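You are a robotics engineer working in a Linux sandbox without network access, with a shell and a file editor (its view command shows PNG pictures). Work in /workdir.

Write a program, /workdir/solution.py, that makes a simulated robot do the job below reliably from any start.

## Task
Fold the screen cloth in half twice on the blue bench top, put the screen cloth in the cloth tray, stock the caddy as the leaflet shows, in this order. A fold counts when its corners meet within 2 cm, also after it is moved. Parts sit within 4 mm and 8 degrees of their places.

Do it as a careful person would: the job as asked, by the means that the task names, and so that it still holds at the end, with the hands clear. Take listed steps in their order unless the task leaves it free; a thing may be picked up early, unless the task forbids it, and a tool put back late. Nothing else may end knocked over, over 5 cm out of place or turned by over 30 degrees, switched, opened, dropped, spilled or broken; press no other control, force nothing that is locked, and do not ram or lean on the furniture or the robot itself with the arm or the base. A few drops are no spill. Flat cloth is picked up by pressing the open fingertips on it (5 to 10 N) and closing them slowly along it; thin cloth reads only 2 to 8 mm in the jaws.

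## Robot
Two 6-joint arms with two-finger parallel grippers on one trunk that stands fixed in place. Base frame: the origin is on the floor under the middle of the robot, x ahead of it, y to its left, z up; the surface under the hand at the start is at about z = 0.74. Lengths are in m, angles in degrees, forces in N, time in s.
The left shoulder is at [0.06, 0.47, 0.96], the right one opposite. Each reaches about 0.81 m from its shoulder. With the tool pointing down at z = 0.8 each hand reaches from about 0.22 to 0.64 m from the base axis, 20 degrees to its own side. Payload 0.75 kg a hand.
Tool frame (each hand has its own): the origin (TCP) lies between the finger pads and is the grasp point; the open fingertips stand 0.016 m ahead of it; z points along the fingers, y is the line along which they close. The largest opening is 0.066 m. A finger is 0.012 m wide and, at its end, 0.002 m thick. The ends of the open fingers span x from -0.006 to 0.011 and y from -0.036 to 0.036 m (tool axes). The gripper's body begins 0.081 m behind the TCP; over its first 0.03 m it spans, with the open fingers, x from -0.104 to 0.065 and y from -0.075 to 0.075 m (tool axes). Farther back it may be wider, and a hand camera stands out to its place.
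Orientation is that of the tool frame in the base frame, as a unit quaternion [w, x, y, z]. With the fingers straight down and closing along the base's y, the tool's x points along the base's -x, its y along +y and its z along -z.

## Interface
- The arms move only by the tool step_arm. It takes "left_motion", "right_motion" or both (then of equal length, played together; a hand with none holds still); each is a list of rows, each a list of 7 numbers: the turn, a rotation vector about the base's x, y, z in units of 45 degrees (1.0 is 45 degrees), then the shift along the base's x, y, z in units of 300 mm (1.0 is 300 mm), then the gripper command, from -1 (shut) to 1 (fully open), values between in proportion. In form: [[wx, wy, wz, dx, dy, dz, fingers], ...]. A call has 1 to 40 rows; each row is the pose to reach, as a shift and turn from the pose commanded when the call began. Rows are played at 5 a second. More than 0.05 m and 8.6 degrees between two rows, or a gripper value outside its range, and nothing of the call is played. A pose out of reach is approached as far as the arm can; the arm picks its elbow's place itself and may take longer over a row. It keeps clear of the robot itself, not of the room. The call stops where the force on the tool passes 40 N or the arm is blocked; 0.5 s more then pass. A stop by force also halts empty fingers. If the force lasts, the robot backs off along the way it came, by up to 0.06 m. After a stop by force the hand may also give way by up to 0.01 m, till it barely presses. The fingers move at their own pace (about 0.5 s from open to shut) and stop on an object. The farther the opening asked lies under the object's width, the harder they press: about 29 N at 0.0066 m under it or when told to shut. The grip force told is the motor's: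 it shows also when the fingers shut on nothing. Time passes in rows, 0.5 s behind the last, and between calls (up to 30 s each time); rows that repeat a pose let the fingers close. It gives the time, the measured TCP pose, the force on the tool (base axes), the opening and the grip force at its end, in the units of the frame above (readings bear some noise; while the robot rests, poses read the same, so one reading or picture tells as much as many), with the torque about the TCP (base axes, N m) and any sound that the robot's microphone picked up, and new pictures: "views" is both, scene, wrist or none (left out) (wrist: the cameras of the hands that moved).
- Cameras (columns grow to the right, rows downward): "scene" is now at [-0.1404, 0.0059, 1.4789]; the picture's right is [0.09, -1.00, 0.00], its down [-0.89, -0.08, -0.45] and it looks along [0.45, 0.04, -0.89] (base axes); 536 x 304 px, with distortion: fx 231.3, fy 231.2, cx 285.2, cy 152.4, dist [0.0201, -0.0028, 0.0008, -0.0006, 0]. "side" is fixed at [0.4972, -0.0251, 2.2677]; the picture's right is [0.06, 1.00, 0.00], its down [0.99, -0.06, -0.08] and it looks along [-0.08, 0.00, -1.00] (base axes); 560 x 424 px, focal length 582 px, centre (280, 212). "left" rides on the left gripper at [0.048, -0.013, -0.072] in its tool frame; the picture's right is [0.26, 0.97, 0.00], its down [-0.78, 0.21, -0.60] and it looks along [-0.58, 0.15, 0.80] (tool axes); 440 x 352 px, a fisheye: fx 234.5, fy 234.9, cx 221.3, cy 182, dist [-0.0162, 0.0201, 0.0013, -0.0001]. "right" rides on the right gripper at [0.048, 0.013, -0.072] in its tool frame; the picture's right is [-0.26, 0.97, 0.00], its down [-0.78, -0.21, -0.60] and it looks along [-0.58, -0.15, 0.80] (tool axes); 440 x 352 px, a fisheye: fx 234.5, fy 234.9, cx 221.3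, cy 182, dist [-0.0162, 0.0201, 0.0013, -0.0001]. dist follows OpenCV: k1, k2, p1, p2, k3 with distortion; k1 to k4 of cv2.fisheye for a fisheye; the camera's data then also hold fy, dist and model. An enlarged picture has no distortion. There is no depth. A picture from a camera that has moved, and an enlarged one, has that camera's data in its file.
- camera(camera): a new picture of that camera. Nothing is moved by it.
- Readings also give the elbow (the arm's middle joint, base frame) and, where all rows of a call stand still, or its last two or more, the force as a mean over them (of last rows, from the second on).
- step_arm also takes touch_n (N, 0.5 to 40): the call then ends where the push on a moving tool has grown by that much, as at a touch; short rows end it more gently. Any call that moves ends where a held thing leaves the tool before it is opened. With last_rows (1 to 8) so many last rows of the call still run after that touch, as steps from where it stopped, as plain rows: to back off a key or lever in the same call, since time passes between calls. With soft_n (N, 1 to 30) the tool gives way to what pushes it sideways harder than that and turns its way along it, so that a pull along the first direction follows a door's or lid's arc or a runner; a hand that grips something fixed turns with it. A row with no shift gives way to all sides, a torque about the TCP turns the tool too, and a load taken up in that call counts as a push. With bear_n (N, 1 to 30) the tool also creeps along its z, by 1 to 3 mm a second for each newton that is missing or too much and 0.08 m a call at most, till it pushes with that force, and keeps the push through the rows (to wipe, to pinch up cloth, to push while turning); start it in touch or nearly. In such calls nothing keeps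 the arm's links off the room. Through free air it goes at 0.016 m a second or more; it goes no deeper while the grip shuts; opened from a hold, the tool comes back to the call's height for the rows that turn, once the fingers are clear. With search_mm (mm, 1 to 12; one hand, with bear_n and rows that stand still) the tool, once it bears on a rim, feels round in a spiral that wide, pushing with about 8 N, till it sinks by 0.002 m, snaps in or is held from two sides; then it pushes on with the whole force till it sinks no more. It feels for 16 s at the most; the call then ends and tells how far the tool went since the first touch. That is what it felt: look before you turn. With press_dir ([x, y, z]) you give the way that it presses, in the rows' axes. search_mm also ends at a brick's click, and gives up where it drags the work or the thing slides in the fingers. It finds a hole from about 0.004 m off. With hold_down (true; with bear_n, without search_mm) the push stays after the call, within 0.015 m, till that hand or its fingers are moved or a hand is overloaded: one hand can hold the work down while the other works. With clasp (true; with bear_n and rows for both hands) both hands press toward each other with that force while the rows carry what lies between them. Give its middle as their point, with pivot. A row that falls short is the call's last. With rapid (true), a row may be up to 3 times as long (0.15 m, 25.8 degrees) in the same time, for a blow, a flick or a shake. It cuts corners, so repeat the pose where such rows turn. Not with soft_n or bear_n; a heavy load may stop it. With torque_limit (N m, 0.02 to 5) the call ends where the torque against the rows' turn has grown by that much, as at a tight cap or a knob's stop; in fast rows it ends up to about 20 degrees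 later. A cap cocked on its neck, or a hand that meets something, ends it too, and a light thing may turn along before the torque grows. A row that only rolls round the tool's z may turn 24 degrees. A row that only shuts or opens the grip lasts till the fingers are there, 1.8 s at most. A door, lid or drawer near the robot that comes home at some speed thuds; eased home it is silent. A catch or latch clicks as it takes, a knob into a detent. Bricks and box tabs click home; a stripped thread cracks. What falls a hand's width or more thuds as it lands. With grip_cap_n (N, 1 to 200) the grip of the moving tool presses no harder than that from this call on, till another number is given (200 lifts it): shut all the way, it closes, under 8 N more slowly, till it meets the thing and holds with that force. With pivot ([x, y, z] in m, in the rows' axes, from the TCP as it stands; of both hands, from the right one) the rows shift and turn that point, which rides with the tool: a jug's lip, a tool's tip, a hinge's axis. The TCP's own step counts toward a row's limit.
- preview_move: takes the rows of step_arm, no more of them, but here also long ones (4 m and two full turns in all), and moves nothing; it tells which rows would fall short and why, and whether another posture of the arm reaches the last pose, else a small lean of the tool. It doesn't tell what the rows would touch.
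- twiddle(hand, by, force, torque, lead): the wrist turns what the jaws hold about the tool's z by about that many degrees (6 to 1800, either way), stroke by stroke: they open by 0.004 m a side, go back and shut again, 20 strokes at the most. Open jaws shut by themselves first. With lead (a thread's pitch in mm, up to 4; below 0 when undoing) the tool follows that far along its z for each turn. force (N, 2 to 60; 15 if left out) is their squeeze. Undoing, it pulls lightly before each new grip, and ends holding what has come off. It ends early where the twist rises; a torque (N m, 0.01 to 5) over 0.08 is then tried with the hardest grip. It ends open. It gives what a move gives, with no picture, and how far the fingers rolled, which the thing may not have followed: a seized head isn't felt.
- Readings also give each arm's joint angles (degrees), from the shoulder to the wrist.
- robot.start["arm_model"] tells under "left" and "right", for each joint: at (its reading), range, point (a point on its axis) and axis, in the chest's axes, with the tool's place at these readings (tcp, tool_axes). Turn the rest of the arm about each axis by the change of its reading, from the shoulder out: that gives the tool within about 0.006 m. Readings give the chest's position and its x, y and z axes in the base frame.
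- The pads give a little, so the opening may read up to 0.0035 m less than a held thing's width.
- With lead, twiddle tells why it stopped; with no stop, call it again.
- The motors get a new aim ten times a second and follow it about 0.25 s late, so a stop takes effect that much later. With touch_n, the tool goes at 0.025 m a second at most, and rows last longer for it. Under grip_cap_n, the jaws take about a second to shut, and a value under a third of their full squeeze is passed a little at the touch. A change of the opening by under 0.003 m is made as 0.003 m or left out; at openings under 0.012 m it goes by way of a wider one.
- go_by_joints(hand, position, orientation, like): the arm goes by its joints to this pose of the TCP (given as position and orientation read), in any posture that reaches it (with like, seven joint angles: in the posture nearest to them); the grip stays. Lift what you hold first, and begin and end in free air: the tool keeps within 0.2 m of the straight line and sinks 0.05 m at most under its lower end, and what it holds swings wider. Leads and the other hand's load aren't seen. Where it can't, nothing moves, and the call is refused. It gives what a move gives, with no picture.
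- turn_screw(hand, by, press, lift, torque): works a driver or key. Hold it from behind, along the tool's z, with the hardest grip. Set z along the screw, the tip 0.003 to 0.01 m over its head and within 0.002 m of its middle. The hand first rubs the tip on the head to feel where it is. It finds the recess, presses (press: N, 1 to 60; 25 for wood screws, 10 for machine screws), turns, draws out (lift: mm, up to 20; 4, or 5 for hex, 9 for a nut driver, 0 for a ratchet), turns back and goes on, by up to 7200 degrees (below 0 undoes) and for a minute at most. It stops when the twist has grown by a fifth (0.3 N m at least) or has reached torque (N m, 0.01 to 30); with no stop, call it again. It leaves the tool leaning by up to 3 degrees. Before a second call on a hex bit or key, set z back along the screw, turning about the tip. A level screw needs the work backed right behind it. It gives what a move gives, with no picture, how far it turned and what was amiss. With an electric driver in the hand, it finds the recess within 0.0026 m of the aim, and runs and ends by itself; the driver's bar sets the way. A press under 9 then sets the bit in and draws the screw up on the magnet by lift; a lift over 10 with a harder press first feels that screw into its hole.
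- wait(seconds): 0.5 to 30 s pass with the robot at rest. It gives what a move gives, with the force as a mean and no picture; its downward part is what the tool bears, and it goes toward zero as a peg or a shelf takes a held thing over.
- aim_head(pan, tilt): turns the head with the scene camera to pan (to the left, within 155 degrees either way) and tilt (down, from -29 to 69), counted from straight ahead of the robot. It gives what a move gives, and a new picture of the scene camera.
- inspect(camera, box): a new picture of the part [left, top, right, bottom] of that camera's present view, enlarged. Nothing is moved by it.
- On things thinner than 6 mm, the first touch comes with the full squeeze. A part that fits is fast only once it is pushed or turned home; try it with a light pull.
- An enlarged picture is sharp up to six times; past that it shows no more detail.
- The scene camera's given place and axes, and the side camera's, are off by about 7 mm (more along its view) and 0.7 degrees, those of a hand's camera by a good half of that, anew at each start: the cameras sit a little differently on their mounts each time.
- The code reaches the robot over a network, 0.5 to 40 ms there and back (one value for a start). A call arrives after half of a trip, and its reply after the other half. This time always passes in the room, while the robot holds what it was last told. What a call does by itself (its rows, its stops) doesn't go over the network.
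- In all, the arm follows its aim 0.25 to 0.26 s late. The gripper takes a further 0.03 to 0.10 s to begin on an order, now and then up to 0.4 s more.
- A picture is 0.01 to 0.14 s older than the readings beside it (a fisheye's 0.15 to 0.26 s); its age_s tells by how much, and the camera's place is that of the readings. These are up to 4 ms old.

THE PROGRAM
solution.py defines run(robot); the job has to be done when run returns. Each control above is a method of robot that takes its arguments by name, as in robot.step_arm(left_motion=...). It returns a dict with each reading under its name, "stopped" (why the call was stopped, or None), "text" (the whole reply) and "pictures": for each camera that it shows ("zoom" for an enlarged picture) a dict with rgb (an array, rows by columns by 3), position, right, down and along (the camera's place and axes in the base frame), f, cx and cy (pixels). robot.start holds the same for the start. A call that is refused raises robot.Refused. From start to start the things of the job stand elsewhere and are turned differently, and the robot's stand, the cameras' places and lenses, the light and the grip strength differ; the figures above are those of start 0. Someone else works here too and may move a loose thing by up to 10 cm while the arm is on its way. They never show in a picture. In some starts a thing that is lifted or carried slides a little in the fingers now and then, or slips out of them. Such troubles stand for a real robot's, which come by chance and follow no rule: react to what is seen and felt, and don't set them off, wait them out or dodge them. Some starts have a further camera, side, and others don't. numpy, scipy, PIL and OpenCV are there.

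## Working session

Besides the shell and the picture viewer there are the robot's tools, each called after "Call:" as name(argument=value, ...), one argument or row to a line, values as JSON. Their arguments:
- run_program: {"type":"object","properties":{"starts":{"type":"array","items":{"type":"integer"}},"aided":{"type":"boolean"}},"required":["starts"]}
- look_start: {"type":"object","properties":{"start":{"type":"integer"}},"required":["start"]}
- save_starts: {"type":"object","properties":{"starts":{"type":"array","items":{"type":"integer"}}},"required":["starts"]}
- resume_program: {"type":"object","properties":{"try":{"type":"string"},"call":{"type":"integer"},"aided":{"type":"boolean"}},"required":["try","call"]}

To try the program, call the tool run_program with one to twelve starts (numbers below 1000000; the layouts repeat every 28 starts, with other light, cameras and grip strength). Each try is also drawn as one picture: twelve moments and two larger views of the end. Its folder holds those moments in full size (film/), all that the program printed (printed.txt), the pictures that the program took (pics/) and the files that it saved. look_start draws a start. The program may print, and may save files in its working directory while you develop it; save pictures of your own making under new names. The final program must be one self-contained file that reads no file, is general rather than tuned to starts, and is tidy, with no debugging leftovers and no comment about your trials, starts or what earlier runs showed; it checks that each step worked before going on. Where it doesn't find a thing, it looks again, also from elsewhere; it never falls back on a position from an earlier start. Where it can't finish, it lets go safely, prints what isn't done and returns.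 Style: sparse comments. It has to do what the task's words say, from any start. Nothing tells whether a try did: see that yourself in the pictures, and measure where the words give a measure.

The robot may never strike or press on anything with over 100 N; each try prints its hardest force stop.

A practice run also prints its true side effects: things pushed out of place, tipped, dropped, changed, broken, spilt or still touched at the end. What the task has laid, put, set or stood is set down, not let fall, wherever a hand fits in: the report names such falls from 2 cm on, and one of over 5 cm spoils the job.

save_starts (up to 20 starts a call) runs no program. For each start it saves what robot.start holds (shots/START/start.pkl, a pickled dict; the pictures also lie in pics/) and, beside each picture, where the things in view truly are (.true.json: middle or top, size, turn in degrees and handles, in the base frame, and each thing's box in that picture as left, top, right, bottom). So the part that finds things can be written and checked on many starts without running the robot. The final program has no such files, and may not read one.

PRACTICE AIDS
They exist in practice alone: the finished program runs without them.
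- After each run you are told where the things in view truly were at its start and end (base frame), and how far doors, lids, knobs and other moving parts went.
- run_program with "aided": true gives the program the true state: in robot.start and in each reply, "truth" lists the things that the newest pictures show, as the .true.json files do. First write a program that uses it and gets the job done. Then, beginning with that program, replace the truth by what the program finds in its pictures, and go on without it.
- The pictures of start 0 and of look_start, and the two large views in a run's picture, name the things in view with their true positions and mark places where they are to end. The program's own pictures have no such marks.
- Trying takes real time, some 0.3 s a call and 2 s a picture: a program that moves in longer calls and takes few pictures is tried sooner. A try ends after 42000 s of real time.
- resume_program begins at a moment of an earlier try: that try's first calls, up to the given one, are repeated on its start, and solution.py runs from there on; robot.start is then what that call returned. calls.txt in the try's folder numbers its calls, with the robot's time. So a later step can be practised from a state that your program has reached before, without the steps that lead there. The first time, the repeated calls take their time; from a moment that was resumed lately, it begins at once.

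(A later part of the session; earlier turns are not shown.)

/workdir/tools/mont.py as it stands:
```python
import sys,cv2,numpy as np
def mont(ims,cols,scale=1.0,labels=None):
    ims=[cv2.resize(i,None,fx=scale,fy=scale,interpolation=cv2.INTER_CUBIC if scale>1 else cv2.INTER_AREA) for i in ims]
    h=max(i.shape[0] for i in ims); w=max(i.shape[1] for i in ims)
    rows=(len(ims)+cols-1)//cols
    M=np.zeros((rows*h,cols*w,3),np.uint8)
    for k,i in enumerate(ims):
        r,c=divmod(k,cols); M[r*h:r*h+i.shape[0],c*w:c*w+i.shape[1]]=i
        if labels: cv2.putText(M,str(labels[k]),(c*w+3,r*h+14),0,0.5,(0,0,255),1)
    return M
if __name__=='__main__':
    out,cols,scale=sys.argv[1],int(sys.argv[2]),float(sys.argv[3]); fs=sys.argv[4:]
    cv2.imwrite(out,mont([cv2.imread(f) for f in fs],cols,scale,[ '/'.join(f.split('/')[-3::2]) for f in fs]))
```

View /tmp/m.png

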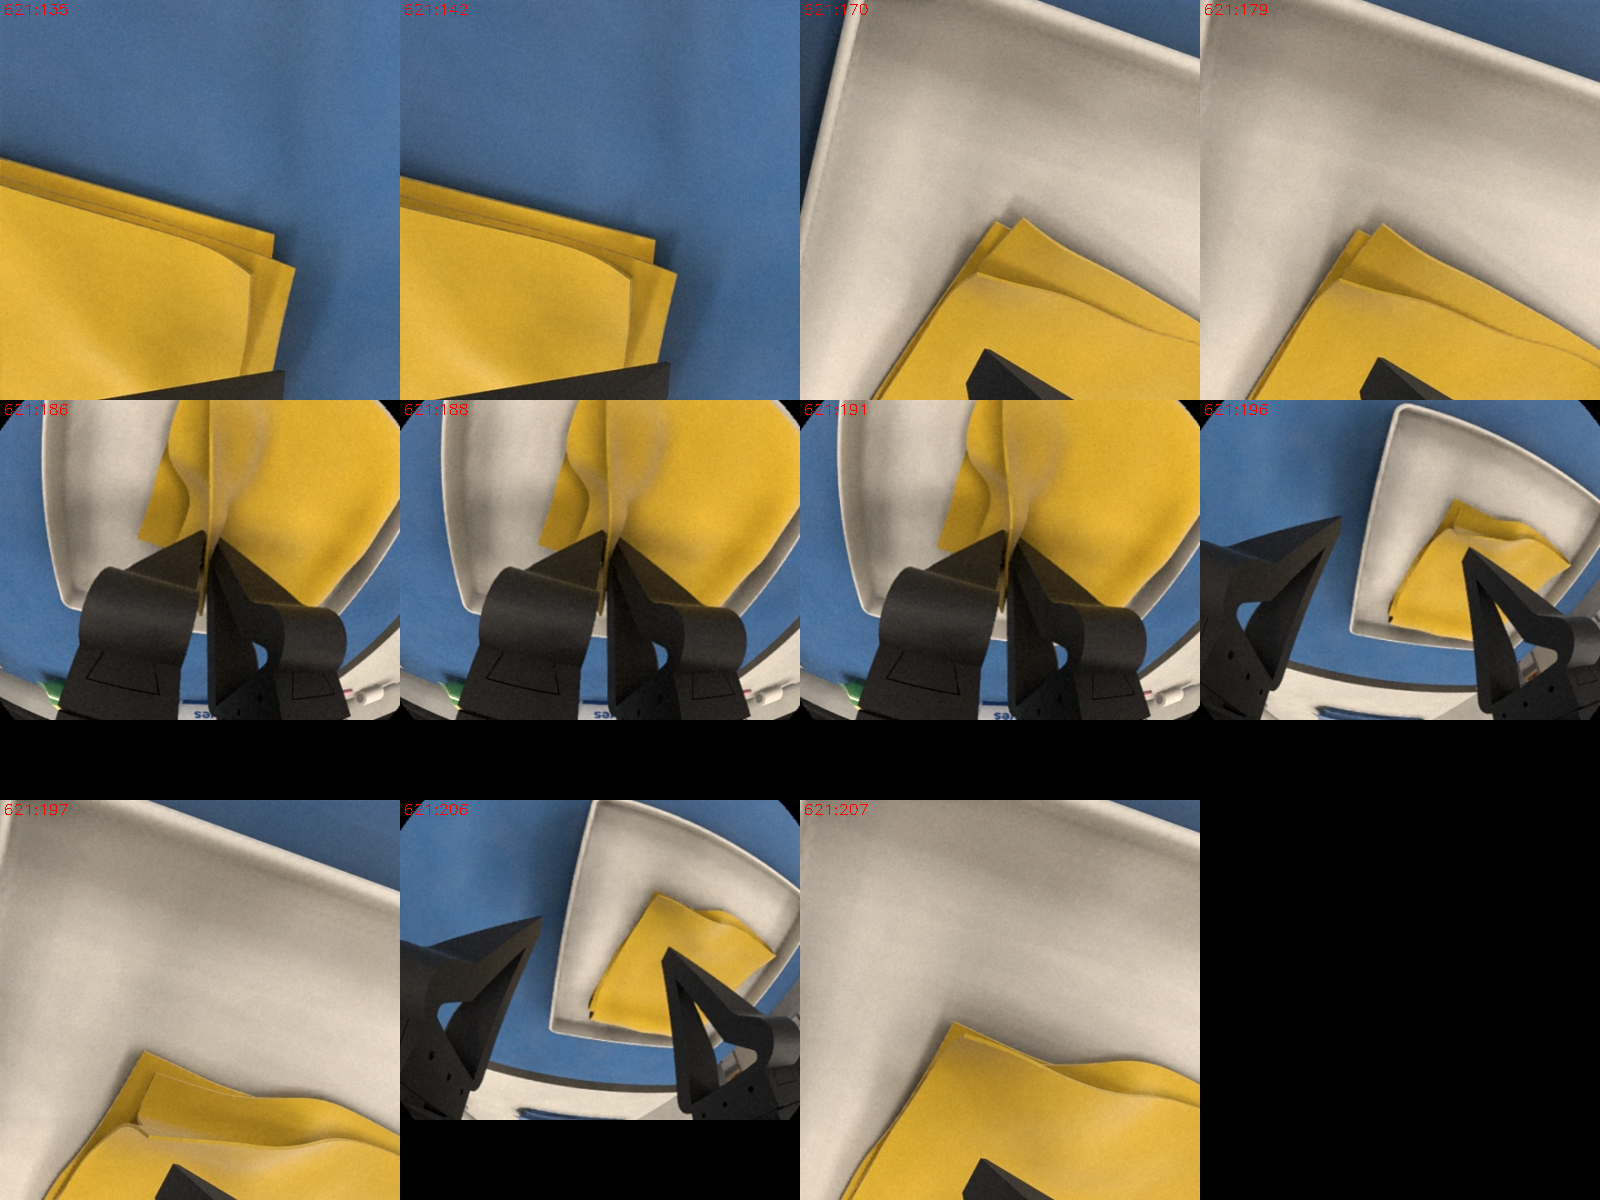

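```bash
cd /workdir && ls -d runs/24[2-4]* runs/11[0-2]* runs/084* ; ls exp; for f in exp/e78.py exp/e77.py; do echo "== $f"; cat $f; done; cat tools/mk.sh; ls runs/243* runs/244*; cat runs/243*/printed.txt | tail -40; cat runs/244*/printed.txt | tail -40
```

```text
runs/084_start193
runs/084_start198
runs/084_start200
runs/084_start207
runs/084_start209
runs/084_start221
runs/110_start221
runs/111_start221
runs/112_start221
runs/242_start467
runs/243_start473
runs/244_start473
arg.py
com.py
com0.py
com1.py
com2.py
com3.py
com4.py
com5.py
d_cloth.py
d_f.py
d_g.py
d_two.py
dbg.py
e1.py
e10.py
e11.py
e12.py
e13.py
e14.py
e15.py
e16.py
e17.py
e18.py
e19.py
e2.py
e20.py
e21.py
e22.py
e23.py
e24.py
e25.py
e26.py
e27.py
e28.py
e29.py
e3.py
e30.py
e31.py
e32.py
e33.py
e34.py
e35.py
e36.py
e37.py
e38.py
e4.py
e40.py
e41.py
e42.py
e43.py
e44.py
e45.py
e46.py
e47.py
e48.py
e49.py
e5.py
e50.py
e51.py
e52.py
e53.py
e54.py
e55.py
e56.py
e57.py
e58.py
e59.py
e6.py
e60.py
e61.py
e62.py
e63.py
e64.py
e65.py
e66.py
e67.py
e7.py
e70.py
e71.py
e72.py
e73.py
e74.py
e75.py
e76.py
e77.py
e78.py
e79.py
e8.py
e80.py
e81.py
e82.py
e83.py
e84.py
e85.py
e86.py
e87.py
e88.py
e89.py
e9.py
e90.py
e91.py
h1.py
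lib.py
nop.py
p1.py
p2.py
p3.py
p4.py
tru.py
== exp/e78.py
FROM='243'
def run(robot):
    rig,bench,start,corner=restore(robot,'hook'); L=rig.arms['left']
    def look(tag,z):
        v=rig.wrist('left'); c=v.pixel(at(corner,BENCH+z)); c=np.clip(c,[110,88],[330,264])
        cv2.imwrite('t_%s.png'%tag,rig.wrist('left',np.r_[c-[110,88],c+[110,88]]).rgb[...,::-1].astype(np.uint8)); st(rig,tag); log(rig.robot.T['cleaning caddy']['foot_top_z'])
    rig.move({'right':raised(start,0.085)},pace=0.005,rest=3)
    # pinch the tent just under the corner
    go(rig,{'left':[fingers_at(L,corner+[-0.02,0.05],0.07,-60),fingers_at(L,corner+[-0.003,0.004],0.035,-60)]},{'left':0.05},pace=0.006,rest=2); look('a',0.06)
    rig.grip({'left':0.0},rows=3,rest=2,grip_cap_n=200); look('b',0.06)
    p=rig.pose('left')
    for tag,d in (('c',[0,-0.005,-0.03]),('d',[-0.02,0.04,0.0]),('e',[-0.02,0.05,0.06]),('f',[0,0.01,0.13])):
        rig.move({'left':p+[*d,0,0,0]},pace=0.005,rest=5); look(tag,0.06)
== exp/e77.py
def slide_caddy(rig, bench, needed, pin):
    arm=rig.arms['right']
    web = min(bench.caddy[:2] + spun([[-0.088, -0.002], [0.087, -0.002]], bench.caddy[2]), key=lambda xy: norm(needed[:, :2] - xy).min())
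    heading = min(bench.caddy[2] + np.array([0, 180]), key=lambda heading: abs(wrap(heading - arm.outward(web))))
    start = fingers_at(arm, web, CADDY_TOP - BENCH - 0.011, heading)
    corner=bench.caddy[:2]+spun([0.12,0.0625],bench.caddy[2])
    travel(rig, start, TRAVEL, {"right": 0.06})
    rig.move({"right": [raised(start, 0.025), start]}, pace=0.01)
    rig.grip({"right": 0.0}, rows=3, rest=2, grip_cap_n=200)
    L=rig.arms['left']
    go(rig,{'left':[fingers_at(L,corner+[-0.06,0.13],z,-65) for z in (0.15,0.03)]},{'left':0.066},rest=2)
    def look(tag,z):
        v=rig.wrist('left'); c=v.pixel(at(corner,BENCH+z)); c=np.clip(c,[75,60],[365,292])
        cv2.imwrite('t_%s.png'%tag,rig.wrist('left',np.r_[c-[75,60],c+[75,60]]).rgb[...,::-1].astype(np.uint8)); st(rig,tag,'right'); log(rig.robot.T['cleaning caddy'])
    look('a',0.01)
    save('hook',bench,start,corner)
    rig.move({'right':raised(start,0.03)},pace=0.005,rest=3); look('b',0.025)
    rig.move({'right':raised(start,0.08)},pace=0.005,rest=3); look('c',0.07)
    rig.move({'right':raised(start,0.0)},pace=0.005,rest=3)
    raise Failed('end')
#!/bin/sh
cd /workdir; cat src/[a-g]_*.py exp/dbg.py exp/h1.py "$@" > solution.py; python3 tools/lint.py
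runs/243_start473:
calls.txt
film
film.png
k_004z.pkl
k_006r.pkl
k_008r.pkl
k_010r.pkl
k_012r.pkl
k_014z.pkl
k_016z.pkl
k_018l.pkl
k_020l.pkl
k_022l.pkl
k_024l.pkl
k_026z.pkl
k_027z.pkl
k_029z.pkl
k_031r.pkl
k_034z.pkl
k_039l.pkl
k_040l.pkl
k_043l.pkl
k_044l.pkl
k_046l.pkl
k_047l.pkl
k_053z.pkl
log.txt
pics
printed.txt
s_004z.png
s_006r.png
s_008r.png
s_010r.png
s_012r.png
s_014z.png
s_016z.png
s_018l.png
s_020l.png
s_022l.png
s_024l.png
s_026z.png
s_027z.png
s_029z.png
s_031r.png
s_034z.png
s_039l.png
s_040l.png
s_043l.png
s_044l.png
s_046l.png
s_047l.png
s_053z.png
solution.py
state_hook.pkl
t_a.png
t_b.png
t_c.png

runs/244_start473:
calls.txt
film
film.png
k_003l.pkl
k_004l.pkl
k_006l.pkl
k_007l.pkl
k_009l.pkl
k_010l.pkl
k_012l.pkl
k_013l.pkl
k_015l.pkl
k_016l.pkl
k_018l.pkl
k_019l.pkl
log.txt
pics
printed.txt
s_003l.png
s_004l.png
s_006l.png
s_007l.png
s_009l.png
s_010l.png
s_012l.png
s_013l.png
s_015l.png
s_016l.png
s_018l.png
s_019l.png
solution.py
t_a.png
t_b.png
t_c.png
t_d.png
t_e.png
t_f.png
Stopped: end. Not done: folding the cloth, putting it in the tray, stocking the screen spray, stocking the solvent bottle, stocking the air blower, stocking the finger cot tube, stocking the sticker tub, stocking the inspection torch, stocking the lens brush, stocking the swab tube.
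```

```bash
cd /workdir && cat src/d_bench.py src/c_room.py; cat exp/e51.py
```

```text
PARK = {"left": np.array([0.35, 0.52, 1.04, 0, 0, 0]), "right": np.array([0.32, -0.6, 1.04, 0, 0, 0])}
LOOKOUTS = np.array([[0.27, -0.3, 1.0, 0, -5, 0], [0.33, -0.52, 1.0, 60, 0, 0], [0.36, -0.1, 1.0, -70, 0, 0]])
RIGHT_SIDE = np.array([[0.17, -0.66], [0.74, 0.14]])
LEFT_SIDE = np.array([[0.17, 0.05], [0.72, 0.74]])
TRAY_SIDE, TRAY_TOP = 0.22, BENCH + 0.025


class Frame:
    """Plane axes: u at an angle from the base's x, v to its left."""

    def __init__(self, origin, angle):
        self.origin, self.angle = np.array(origin[:2], float), angle
        self.u = toward(angle)
        self.v = left_of(self.u)

    def xy(self, s, t=0.0):
        return self.origin + np.multiply.outer(s, self.u) + np.multiply.outer(t, self.v)

    def local(self, xy):
        return spun(np.asarray(xy)[..., :2] - self.origin, -self.angle)


def between(a, b, share):
    return Frame(a.origin + (b.origin - a.origin) * share, a.angle + (b.angle - a.angle) * share)


def area(low, high, z=BENCH):
    return block([*low, z], [*high, z], 9)


def around(xy, half):
    return area(xy - half, xy + half)


def go(rig, paths, gaps=None, **options):
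    if not rig.move(paths, gaps, **options):
        raise Failed("an arm was held up on its way")


def park(rig, *hands):
    paths = {}
    for hand in hands:
        pose = rig.pose(hand)
        paths[hand] = [raised(pose, max(0, BENCH + 0.21 - pose[2])), PARK[hand]]
    go(rig, paths, pace=0.04)


def find_tray(view, step=0.002):
    pale = sum(likeness(view, shade) for shade in ("white", "grey")) + yellow(view.rgb)
    plan, _ = plan_view(pale.astype(np.float32), view, *LEFT_SIDE, TRAY_TOP - 0.008, step)
    for outline in cv2.findContours(grown(grown(plan > 0.3, 2), -2).astype(np.uint8), cv2.RETR_EXTERNAL, cv2.CHAIN_APPROX_SIMPLE)[0]:
        middle, sides, angle = cv2.minAreaRect(outline)
        if (np.abs(np.array(sides) * step - TRAY_SIDE - 0.012) < 0.022).all() and cv2.contourArea(outline) > 0.88 * np.prod(sides):
            return Frame(LEFT_SIDE[0] + np.array(middle[::-1]) * step, (45 - angle) % 90 - 45)
    return None


def find_edge(view):
    """From which x on the bench top is seen."""
    plan, xy = plan_view(likeness(view, "bench"), view, (0.17, LEFT_SIDE[0, 1]), (0.4, 0.55), BENCH, 0.002)
    return xy[((plan > 0.2).mean(1) > 0.3).argmax(), 0, 0]


def caddy_at(place):
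    return Solid(place[:2], CADDY_TOP, (0.24, 0.125), angle=place[2])


class Backdrop:
    """The large things at the back of the bench, which lean away from their outline in a scene picture."""

    def __init__(self, view):
        free = likeness(view, "bench") + yellow(view.rgb)
        plan, xy = plan_view(free.astype(np.float32), view, (0.56, -0.2), (0.8, 0.2), BENCH, 0.004)
        self.outline = cKDTree(np.vstack([xy[grown(grown(plan < 0.1, -8), 8)], [9, 9]]))

    def distance(self, points):
        return self.outline.query(points[..., :2], distance_upper_bound=0.1)[0] + 0.5 * (points[..., 2] - BENCH) - 0.006


class Bench:
    """Where the things were last seen; parts holds the feet of those that stand on the bench."""

    def __init__(self, rig):
        self.rig, self.parts, self.seated, self.caddy, self.tray, self.edge = rig, {}, [], None, None, None
        self.caddy_drawn = False

    def hole(self, part):
        return at(self.caddy[:2] + spun(part.hole, self.caddy[2]), HOLE_FLOOR)

    def solids(self, but=()):
        tray = Solid(self.tray.origin, TRAY_TOP, (TRAY_SIDE, TRAY_SIDE), angle=self.tray.angle)
        feet = [(part, foot) for part, foot in self.parts.items() if part not in but] + [(part, self.hole(part)) for part in self.seated]
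        return [TRUNK, caddy_at(self.caddy), tray] + [solid for part, foot in feet for solid in part.solids(foot)]

    def see_tray(self):
        for pan in (0, 25):
            self.rig.aim_head(pan, 50)
            view = self.rig.zoom(area(*LEFT_SIDE))
            self.tray, self.edge = find_tray(view), find_edge(view)
            note("tray", self, view)
            if self.tray is not None:
                return self.rig.aim_head(0, 50)
        raise Failed("the cloth tray is not to be seen")

    def survey(self, held=None):
        """Finds the caddy and the standing parts, from more sides as long as one is missing."""
        park(self.rig, "right")
        self.rig.aim_head(0, 50)
        views, wanted = [self.rig.zoom(area(*RIGHT_SIDE, BENCH + 0.04))], [part for part in PARTS if part not in self.seated + [held]]
        for pose in LOOKOUTS:
            go(self.rig, {"right": pose}, rest=2, pace=0.04)
            views.append(self.rig.wrist("right"))
            self.caddy, sure = find_caddy(views, *RIGHT_SIDE)
            found = {part: find_standing(part, views, *RIGHT_SIDE, self.solids(PARTS)) for part in wanted}
            self.parts = {part: foot for part, (foot, evidence) in found.items() if evidence > 0.4}
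            note("parts", self, sure, found, views)
            if sure > 0.1 - 0.008 * len(self.seated) and len(self.parts) == len(wanted):
                return

    def is_disturbed(self, view):
        """Whether a hand camera sees a standing part away from its place."""
        found = [(find_standing(part, [view], foot[:2] - 0.11, foot[:2] + 0.11, self.solids([part])), foot) for part, foot in self.parts.items()]
        note("others", " ".join("%.2f/%.0f" % (sure, 1000 * norm(now - foot)) for (now, sure), foot in found))
        return any(sure > 0.6 and norm(now - foot) > 0.03 for (now, sure), foot in found)


def see_cloth(rig):
    """An enlarged picture of the cloth."""
    for pan in (0, 20, -20):
        rig.aim_head(pan, 50)
        whole = rig.scene()
        plan, xy = plan_view(yellow(whole.rgb).astype(np.float32), whole, (0.17, -0.4), (0.8, 0.75), BENCH, 0.005)
        points = xy[largest(plan > 0.5)]
        if len(points) > 400:
            return rig.zoom(area(points.min(0) - 0.04, points.max(0) + 0.04))
    raise Failed("the screen cloth is not to be seen")


def corners_in(rig, view):
    """The spread cloth's corners: far left, near left, near right, far right."""
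    corners = quad_corners(*rim_on_bench(rig.calibration.place(view), *cloth_rim(view)))
    if corners is None:
        raise Failed("the screen cloth does not lie spread out")
    return corners


def see_packet(rig, expected):
    """The frame at the folded cloth's middle: the expected one, unless the cloth is seen to lie elsewhere."""
    view = see_cloth(rig)
    pixels = np.argwhere(largest(yellow(blur(view.rgb, 1))))[::3, ::-1]
    middle, sides, angle = cv2.minAreaRect(np.float32(view.ground(pixels, BENCH + 0.008)))
    note("packet", expected.local(middle) * 1000, np.array(sides) * 1000, float((angle - expected.angle + 45) % 90 - 45))
    if max(sides) > CLOTH_SIDE / 2 + 0.055:
        raise Failed("the cloth does not lie folded in four")
    if norm(expected.local(middle)) < 0.022:
        return expected
    return Frame(middle, expected.angle + (angle - expected.angle + 45) % 90 - 45)


def has_moved(rig, before, now):
    """Whether the cloth's rim, as far as it is seen now, has left its place."""
    (known, known_normals), (points, normals) = (rim_on_bench(rig.calibration.place(view), *cloth_rim(view)) for view in (before, now))
    return len(points) > 40 and np.mean(cKDTree(np.c_[known, 0.02 * known_normals]).query(np.c_[points, 0.02 * normals])[0] > 0.008) > 0.3


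def calibrate(rig, hand, side):
    """Ties a hand to the scene camera by looking at the cloth from four sides."""
    arm = rig.arms[hand]
    for _ in range(3):
        scene, views = see_cloth(rig), []
        middle = corners_in(rig, scene).mean(0)
        for back, aside, z, twist, tilt, roll in ((0.01, 0.19, 0.92, -10, 0, 0), (0.12, 0.16, 0.99, -25, 10, 8),
                                                  (0.13, 0.1, 0.91, 30, 0, -8), (0.19, -0.04, 0.96, -15, 12, 0)):
            out = np.array([max(0.27, middle[0] - back), middle[1] + side * aside]) - arm.shoulder[:2]
            xy = arm.shoulder[:2] + unit(out) * min(norm(out), 0.55)
            go(rig, {hand: np.r_[xy, z, bearing(middle - xy) + side * twist, tilt, side * roll]}, rest=2, pace=0.04)
            views.append(rig.wrist(hand))
        park(rig, hand)
        tips = find_tips(views)
        if tips is not None and not has_moved(rig, scene, rig.zoom(around(middle, 0.25))):
            rig.calibration.add_tips(views[-1], *tips)
            if sum(match_rim(rig, view, scene) for view in views) >= 3:
                return
    raise Failed(f"the {hand} hand's camera does not agree with the head's")
def block(low, high, step=0.016):
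    sides = [np.linspace(a, b, int(np.ceil((b - a) / step)) + 1) for a, b in zip(low, high)]
    return np.stack(np.meshgrid(*sides), -1).reshape(-1, 3)


FINGER = np.array([[TIP, 0.006, 0.002], [-0.007, 0.013, 0.012], [-0.027, 0.020, 0.022], [-0.037, 0.024, 0.026],
                   [-0.050, 0.030, 0.028], [-0.075, 0.022, 0.028]])
BODY = {hand: np.vstack([block([-0.022, -0.077, -0.074], [0.022, 0.077, -0.074]),
                         block([-0.037, -0.077, -0.094], [0.033, 0.077, -0.094]),
                         block([0.041, y - 0.014, -0.097], [0.069, y + 0.014, -0.069], 0.028),
                         block([-0.115, -0.022, -0.14], [-0.06, 0.022, -0.097], 0.028),
                         *[at(0.037 * toward(np.arange(0, 360, 45)), z) for z in (-0.12, -0.15, -0.18)]])
        for hand, y in zip(HANDS, (-0.016, 0.016))}


def finger_points(side, gap):
    levels = np.arange(TIP, -0.076, -0.0113)
    wide, thick = (np.interp(-levels, -FINGER[:, 0], FINGER[:, k]) for k in (1, 2))
    return np.vstack([np.c_[PAD_X + x * wide, side * (gap / 2 + y * thick), levels]
                      for x, y in ((-1, 0.2), (-1, 1), (0, 1), (1, 1), (1, 0.2))])


def hand_points(hand, gap):
    """Points on the hand's outside, in its tool frame."""
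    return np.vstack([finger_points(-1, gap), finger_points(1, gap), BODY[hand]])


class Solid:
    """An upright box with rounded corners; without sides it is a cylinder."""

    def __init__(self, centre, top, sides=(0, 0), radius=0.0, angle=0.0):
        self.centre, self.top, self.angle = np.array(centre[:2], float), top, angle
        self.half, self.radius = np.array(sides) / 2, radius

    def distance(self, points):
        out = np.abs(spun(points[..., :2] - self.centre, -self.angle)) - self.half
        beside = norm(np.maximum(out, 0)) + np.minimum(out.max(-1), 0) - self.radius
        above = points[..., 2] - self.top
        return np.hypot(np.maximum(beside, 0), np.maximum(above, 0)) + np.minimum(np.maximum(beside, above), 0)


TRUNK = Solid((0, 0), 0.84, (0.36, 1.4))


def clearance(points, solids):
    return min([0.1] + [solid.distance(points).min() for solid in solids])


def swept(hand, poses, gap):
    points = hand_points(hand, gap)
    return np.vstack([points @ axes(pose).T + pose[:3] for pose in poses])


_dc=do_cloth
def do_cloth(rig,bench,undone):
    try: _dc(rig,bench,undone)
    except Failed as e: note("FAILED",e)
    undone[:]=['x']; raise Failed('end')
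```

```bash
cd /workdir && python3 tools/mont.py /tmp/m.png 3 0.6 runs/243_start473/t_*.png runs/244_start473/t_*.png; cat runs/243_start473/log.txt | tail -12; cat runs/244_start473/log.txt; cat exp/dbg.py exp/h1.py
```

```text
N parts #31 caddy 0.18 [ 1. -1.] 0.78/3 0.75/2 0.75/4 0.83/2 0.81/3 0.68/1 0.83/3 0.76/1
a # 40 right [ 0.51  -0.165  0.77  74.487  0.145  0.012] gap 0.0229 F [6.8, 4.8, 6.0] 21.3
{'name': 'cleaning caddy', 'centre': [0.483, -0.249, 0.754], 'size': [0.24, 0.125, 0.028], 'yaw': 74.0, 'tilt': 0, 'foot_top_z': [0.74, 0.768]}
SAVE hook 41
b # 44 right [ 0.507 -0.167  0.792 74.988 -1.159  0.38 ] gap 0.0229 F [1.1, -1.1, -15.3] 21.0
{'name': 'cleaning caddy', 'centre': [0.481, -0.251, 0.766], 'size': [0.24, 0.125, 0.028], 'yaw': 75.0, 'tilt': 6, 'foot_top_z': [0.74, 0.793]}
MOVED call 45 sticker tub [0.337, -0.151, 0.769] [0.347, -0.152, 0.769]
c # 47 right [ 0.508 -0.169  0.836 74.029 -1.75   1.312] gap 0.0229 F [3.7, 1.4, -17.3] 21.1
{'name': 'cleaning caddy', 'centre': [0.481, -0.249, 0.792], 'size': [0.24, 0.125, 0.028], 'yaw': 73.0, 'tilt': 19, 'foot_top_z': [0.74, 0.845]}
FAILED #48 end
STOP call 49 stopped in row 2 (right hand): the force on the tool changed by as much as was asked; the commanded pose now lies on the row's line, as far along as the tool got
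R cloth max 407 xy 407 off (53 -353 -2) | parts true [-181.6  -59.1] z-29 t0 true [-163.2  161.2] z-29 t0 true [-231.5 -243.7] z-29 t0 true [-100.6 -230.6] z-29 t0 true [-187.8   15.2] z-29 t0 true [-148.9 -274.6] z-29 t0 true [-156.8  -79.2] z-29 t0 true [-210.5   78.1] z-29 t0
a # 4 left [  0.457  -0.112   0.814 -59.718  38.252   2.45 ] gap 0.0499 F [-4.8, 11.7, 11.5] 0.1
a # 4 right [ 0.51  -0.168  0.849 73.832 -1.019  0.174] gap 0.0229 F [7.5, 1.0, -16.3] 20.5
[0.74, 0.858]
b # 7 left [  0.456  -0.114   0.814 -58.759  38.71    1.642] gap 0.0025 F [-12.0, 20.3, 11.5] 21.8
b # 7 right [ 0.511 -0.169  0.849 73.983 -1.225 -0.103] gap 0.0229 F [4.7, -0.5, -17.5] 21.1
[0.74, 0.859]
c # 10 left [  0.463  -0.125   0.814 -57.619  41.413   1.168] gap 0.0025 F [-13.1, 21.2, 18.7] 21.2
c # 10 right [ 0.514 -0.173  0.85  73.396 -1.543 -0.733] gap 0.0229 F [6.8, 0.4, -18.3] 20.9
[0.74, 0.86]
d # 13 left [  0.435  -0.08    0.826 -59.456  40.256   1.772] gap 0.0025 F [13.3, -21.8, -1.2] 20.5
d # 13 right [ 0.501 -0.154  0.851 75.396 -0.206  0.848] gap 0.0229 F [2.2, 7.2, -14.0] 21.0
[0.74, 0.861]
e # 16 left [  0.43   -0.064   0.86  -59.425  37.818   1.65 ] gap 0.0025 F [16.2, -26.2, -10.3] 20.9
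e # 16 right [ 0.498 -0.145  0.862 74.968  1.278  0.694] gap 0.0229 F [-2.9, 9.2, -7.0] 20.6
[0.74, 0.874]
STOP call 17 stopped in row 20 (left hand): the force on the tool passed its limit at 40 N (the readings are from after the stop); the commanded pose is now the measured one
f # 19 left [  0.455  -0.089   0.901 -58.527  34.039   1.886] gap 0.0025 F [12.5, -15.8, 3.1] 21.0
f # 19 right [ 0.512 -0.158  0.881 72.903  2.247 -1.422] gap 0.0242 F [4.1, 4.6, -0.7] 21.0
[0.74, 0.902]
import os,time,pickle
np.set_printoptions(precision=4,suppress=True,linewidth=200)
_LOG=open('log.txt','w',buffering=1)
def log(*a): print(*a,file=_LOG)
START=int(os.getcwd().split('start')[-1].split('_')[0]); K=START//28
class Spy:
    def __init__(s,rb): s.rb=rb; s.start=rb.start; s.Refused=rb.Refused; s.T={t['name']:t for t in rb.start.get('truth',[])}; s.T0=dict(s.T); s.n=0
    def __getattr__(s,n):
        def f(**k):
            r=getattr(s.rb,n)(**k); s.n+=1
            for t in r.get('truth',[]) or []:
                o=s.T.get(t['name']); key='centre' if 'centre' in t else 'top'
                if o and key in t and t['name']!='screen cloth' and abs(o[key][2]-t[key][2])<0.002 and abs(t[key][2]-s.T0.get(t['name'],o)[key][2])<0.002 and np.hypot(*(np.array(o[key])-t[key])[:2])>0.008: log('MOVED call',s.n,t['name'],o[key],t[key])
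                if o and t['name']=='screen cloth' and min(o['lies_open'],t['lies_open'])>0.95 and np.hypot(*(np.array(o[key])-t[key])[:2])>0.008: log('MOVED call',s.n,t['name'],o[key],t[key])
                s.T[t['name']]=t
            if r.get('stopped'): log('STOP call',s.n,r['stopped'])
            elif n=='step_arm' and any(w in r['text'] for w in('short','reach','could not','limit')): log('SHORT call',s.n,[l[max(0,max(l.find(w) for w in('short','reach','limit'))-100):][:200] for l in r['text'].split('\n') if any(w in l for w in('short','reach','could not','limit'))][0][-200:])
            return r
        return f
def st(rig,tag,*hs):
    for h in hs or HANDS: log(tag,'#',rig.robot.n,h,rig.pose(h).round(3),'gap',rig.gap(h),'F',rig.reading[h+'_force'],rig.reading[h+'_grip_force'])
def tc(rig): return np.array(rig.robot.T['screen cloth']['own_corners'])

RIG=[None]; KEEP={}; NK=[0]
def keep(tag,v,**k):
    cv2.imwrite('s_%s.png'%tag,v.rgb[...,::-1].astype(np.uint8)); d=dict(v.__dict__); d['rgb']=v.rgb.astype(np.uint8); d['likeness']={}
    pickle.dump(dict(view=d,truth=dict(RIG[0].robot.T),**k),open('k_%s.pkl'%tag,'wb'))
_w=Rig.wrist; _z=Rig.zoom
def _wr(self,h,box=None):
    v=_w(self,h,box); keep('%03d%s'%(self.robot.n,h[0]),v); return v
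def _zo(self,p):
    v=_z(self,p); keep('%03dz'%self.robot.n,v); return v
Rig.wrist=_wr; Rig.zoom=_zo
mm=lambda a:' '.join('(%s)'%' '.join('%.0f'%(1000*v) for v in r) for r in a)
SC=[None]
def world(rig):
    """truth -> calibrated frame, by the spread cloth"""
    v,T=SC[0]; C=corners_in(rig,v); C=np.array([C[norm(C-t).argmin()] for t in T]); ang,sh=rigid_fit(T,C)
    return lambda xy: spun(np.array(xy)[...,:2],ang)+sh
_sc=see_cloth
def see_cloth(rig):
    v=_sc(rig)
    if rig.robot.T['screen cloth']['lies_open']>0.95 or SC[0] is None: SC[0]=v,tc(rig)[:,:2]
    return v
def fmt(a): return ' '.join('%.1f'%x if isinstance(x,float) else str(np.round(x,1)) if isinstance(x,np.ndarray) else str(x) for x in a)
def true_off(rig,p):
    t=rig.robot.T[p.name]; C=rig.robot.T['cleaning caddy']; return 'true %s z%.0f t%d'%(((t['centre'][:2]-spun(p.hole,C['yaw'])-C['centre'][:2])*1000).round(1),(t['foot_top_z'][0]-CADDY_TOP)*1000,t['tilt'])
def note(tag,*a):
    rig=RIG[0]; T=rig.robot.T; n='#%d'%rig.robot.n
    if tag=='tray': t=a[0].tray; log('N tray',n,t and ((t.origin-world(rig)(T['cloth tray inside']['top']))*1000).round(),a[0].edge)
    elif tag=='parts':
        to=world(rig); log('N parts',n,'caddy %.2f'%a[1],((a[0].caddy[:2]-to(T['cleaning caddy']['centre']))*1000).round(),' '.join('%.2f/%.0f'%(e,1000*norm(xy[:2]-to(T[p.name]['centre']))) for p,(xy,e) in a[2].items()))
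    elif tag=='cloth':
        f=a[0]; rig.zoom(around(f.xy(0.0),0.2)); t=T['screen cloth']; Q=tc(rig)[[3,0,1,2]]; L=np.c_[f.local(world(rig)(Q)),Q[:,2]-0.741]
        ex=[(np.array([np.nan if y is None else y for y in x])*1000) if isinstance(x,(list,np.ndarray)) else x for x in a[2:]]
        if a[1] in('f1','take','far'): txt=mm([L[1]-L[0],L[2]-L[3]])+' c3,c2 '+mm(L[[0,3],:2])
        else: txt=mm(L[1:]-L[0])+' max %.0f top %.0f c3 '%(1000*norm(Q[:,None]-Q).max(),t['top_z']*1000-740)+mm(L[:1])
        log('C',a[1],n,txt,fmt(ex))
    elif tag=='hang':
        f=a[0]; rig.zoom(around(f.xy(0.0),0.2)); Q=tc(rig)[[3,0,1,2]]; log('N hang',n,mm(np.c_[f.local(world(rig)(Q)),Q[:,2]-0.741]))
    elif tag=='save': save(*a)
    elif tag=='look': rig.wrist(a[0])
    elif tag=='FAILED': log('FAILED',n,*a)
    elif a and isinstance(a[0],Part): log('P',tag,n,fmt([('%.2f'%x if isinstance(x,float) else x) for x in a[1:]]),true_off(rig,a[0]) if tag in('over','left','trouble','slid','held') else '')
    else: log('N',tag,n,fmt(a))
_run=run
BN=[None]; _bi=Bench.__init__
def _binit(self,rig): _bi(self,rig); BN[0]=self
Bench.__init__=_binit
_ri=Rig.__init__
def _init(self,robot): _ri(self,robot); RIG[0]=self
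Rig.__init__=_init
def run(robot):
    _run(Spy(robot)); rig=RIG[0]; rig.aim_head(0,50); rig.zoom(area((0.2,-0.6),(0.7,0.6))); T=rig.robot.T; Q=tc(rig); tr=T['cloth tray inside']['top']
    log('R cloth max %.0f xy %.0f off %s'%(1000*norm(Q[:,None]-Q).max(),1000*norm((Q[:,None]-Q)[...,:2]).max(),mm([np.array(T['screen cloth']['centre'])-tr])),'| parts',*['ok' if norm(T[p.name]['centre'][:2]-spun(p.hole,T['cleaning caddy']['yaw'])-T['cleaning caddy']['centre'][:2])<0.004 and T[p.name]['tilt']<8 and abs(T[p.name]['foot_top_z'][0]-0.745)<0.003 else true_off(rig,p) for p in PARTS])
def plain(o):
    if isinstance(o,Part): return ('Part',o.name)
    if isinstance(o,(View,Frame,Arm)): return (type(o).__name__,{k:({} if k=='likeness' else v) for k,v in o.__dict__.items()})
    return ('raw',o)
def unplain(o):
    if o[0]=='Part': return [p for p in PARTS if p.name==o[1]][0]
    if o[0]=='raw': return o[1]
    x=globals()[o[0]].__new__(globals()[o[0]]); x.__dict__.update(o[1]); return x
def save(tag,b,*more):
    rig=RIG[0]; b=b or BN[0]; rig.grip({'left':rig.arms['left'].order}); log('SAVE',tag,rig.robot.n)
    pickle.dump(dict(x=rig.calibration.x,arms={h:plain(a) for h,a in rig.arms.items()},whole=plain(rig.whole),head=rig.head,reading={k:v for k,v in rig.reading.items() if k!='pictures'},T=rig.robot.T,sc=(plain(SC[0][0]),SC[0][1]),
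      parts={p.name:f for p,f in b.parts.items()},seated=[p.name for p in b.seated],caddy=b.caddy,tray=plain(b.tray),edge=b.edge,more=[plain(m) for m in more]),open('state_%s.pkl'%tag,'wb'))
def restore(robot,tag):
    import glob
    d=pickle.load(open(sorted(glob.glob('/workdir/runs/%s_start%d/state_%s.pkl'%(globals().get('FROM','*'),START,tag)))[0],'rb')); rig=RIG[0]=Rig.__new__(Rig); rig.robot=Spy(robot); rig.robot.T=d['T']
    rig.arms={h:unplain(a) for h,a in d['arms'].items()}; rig.calibration=Calibration(rig.arms); rig.calibration.x=d['x']; rig.calibration.solve(0); rig.whole=unplain(d['whole']); rig.head=d['head']; rig.reading=d['reading']; SC[0]=unplain(d['sc'][0]),d['sc'][1]
    b=Bench(rig); P={p.name:p for p in PARTS}; b.parts={P[n]:f for n,f in d['parts'].items()}; b.seated=[P[n] for n in d['seated']]; b.caddy=d['caddy']; b.tray=unplain(d['tray']); b.edge=d['edge']
    return rig,b,*[unplain(m) for m in d['more']]
```

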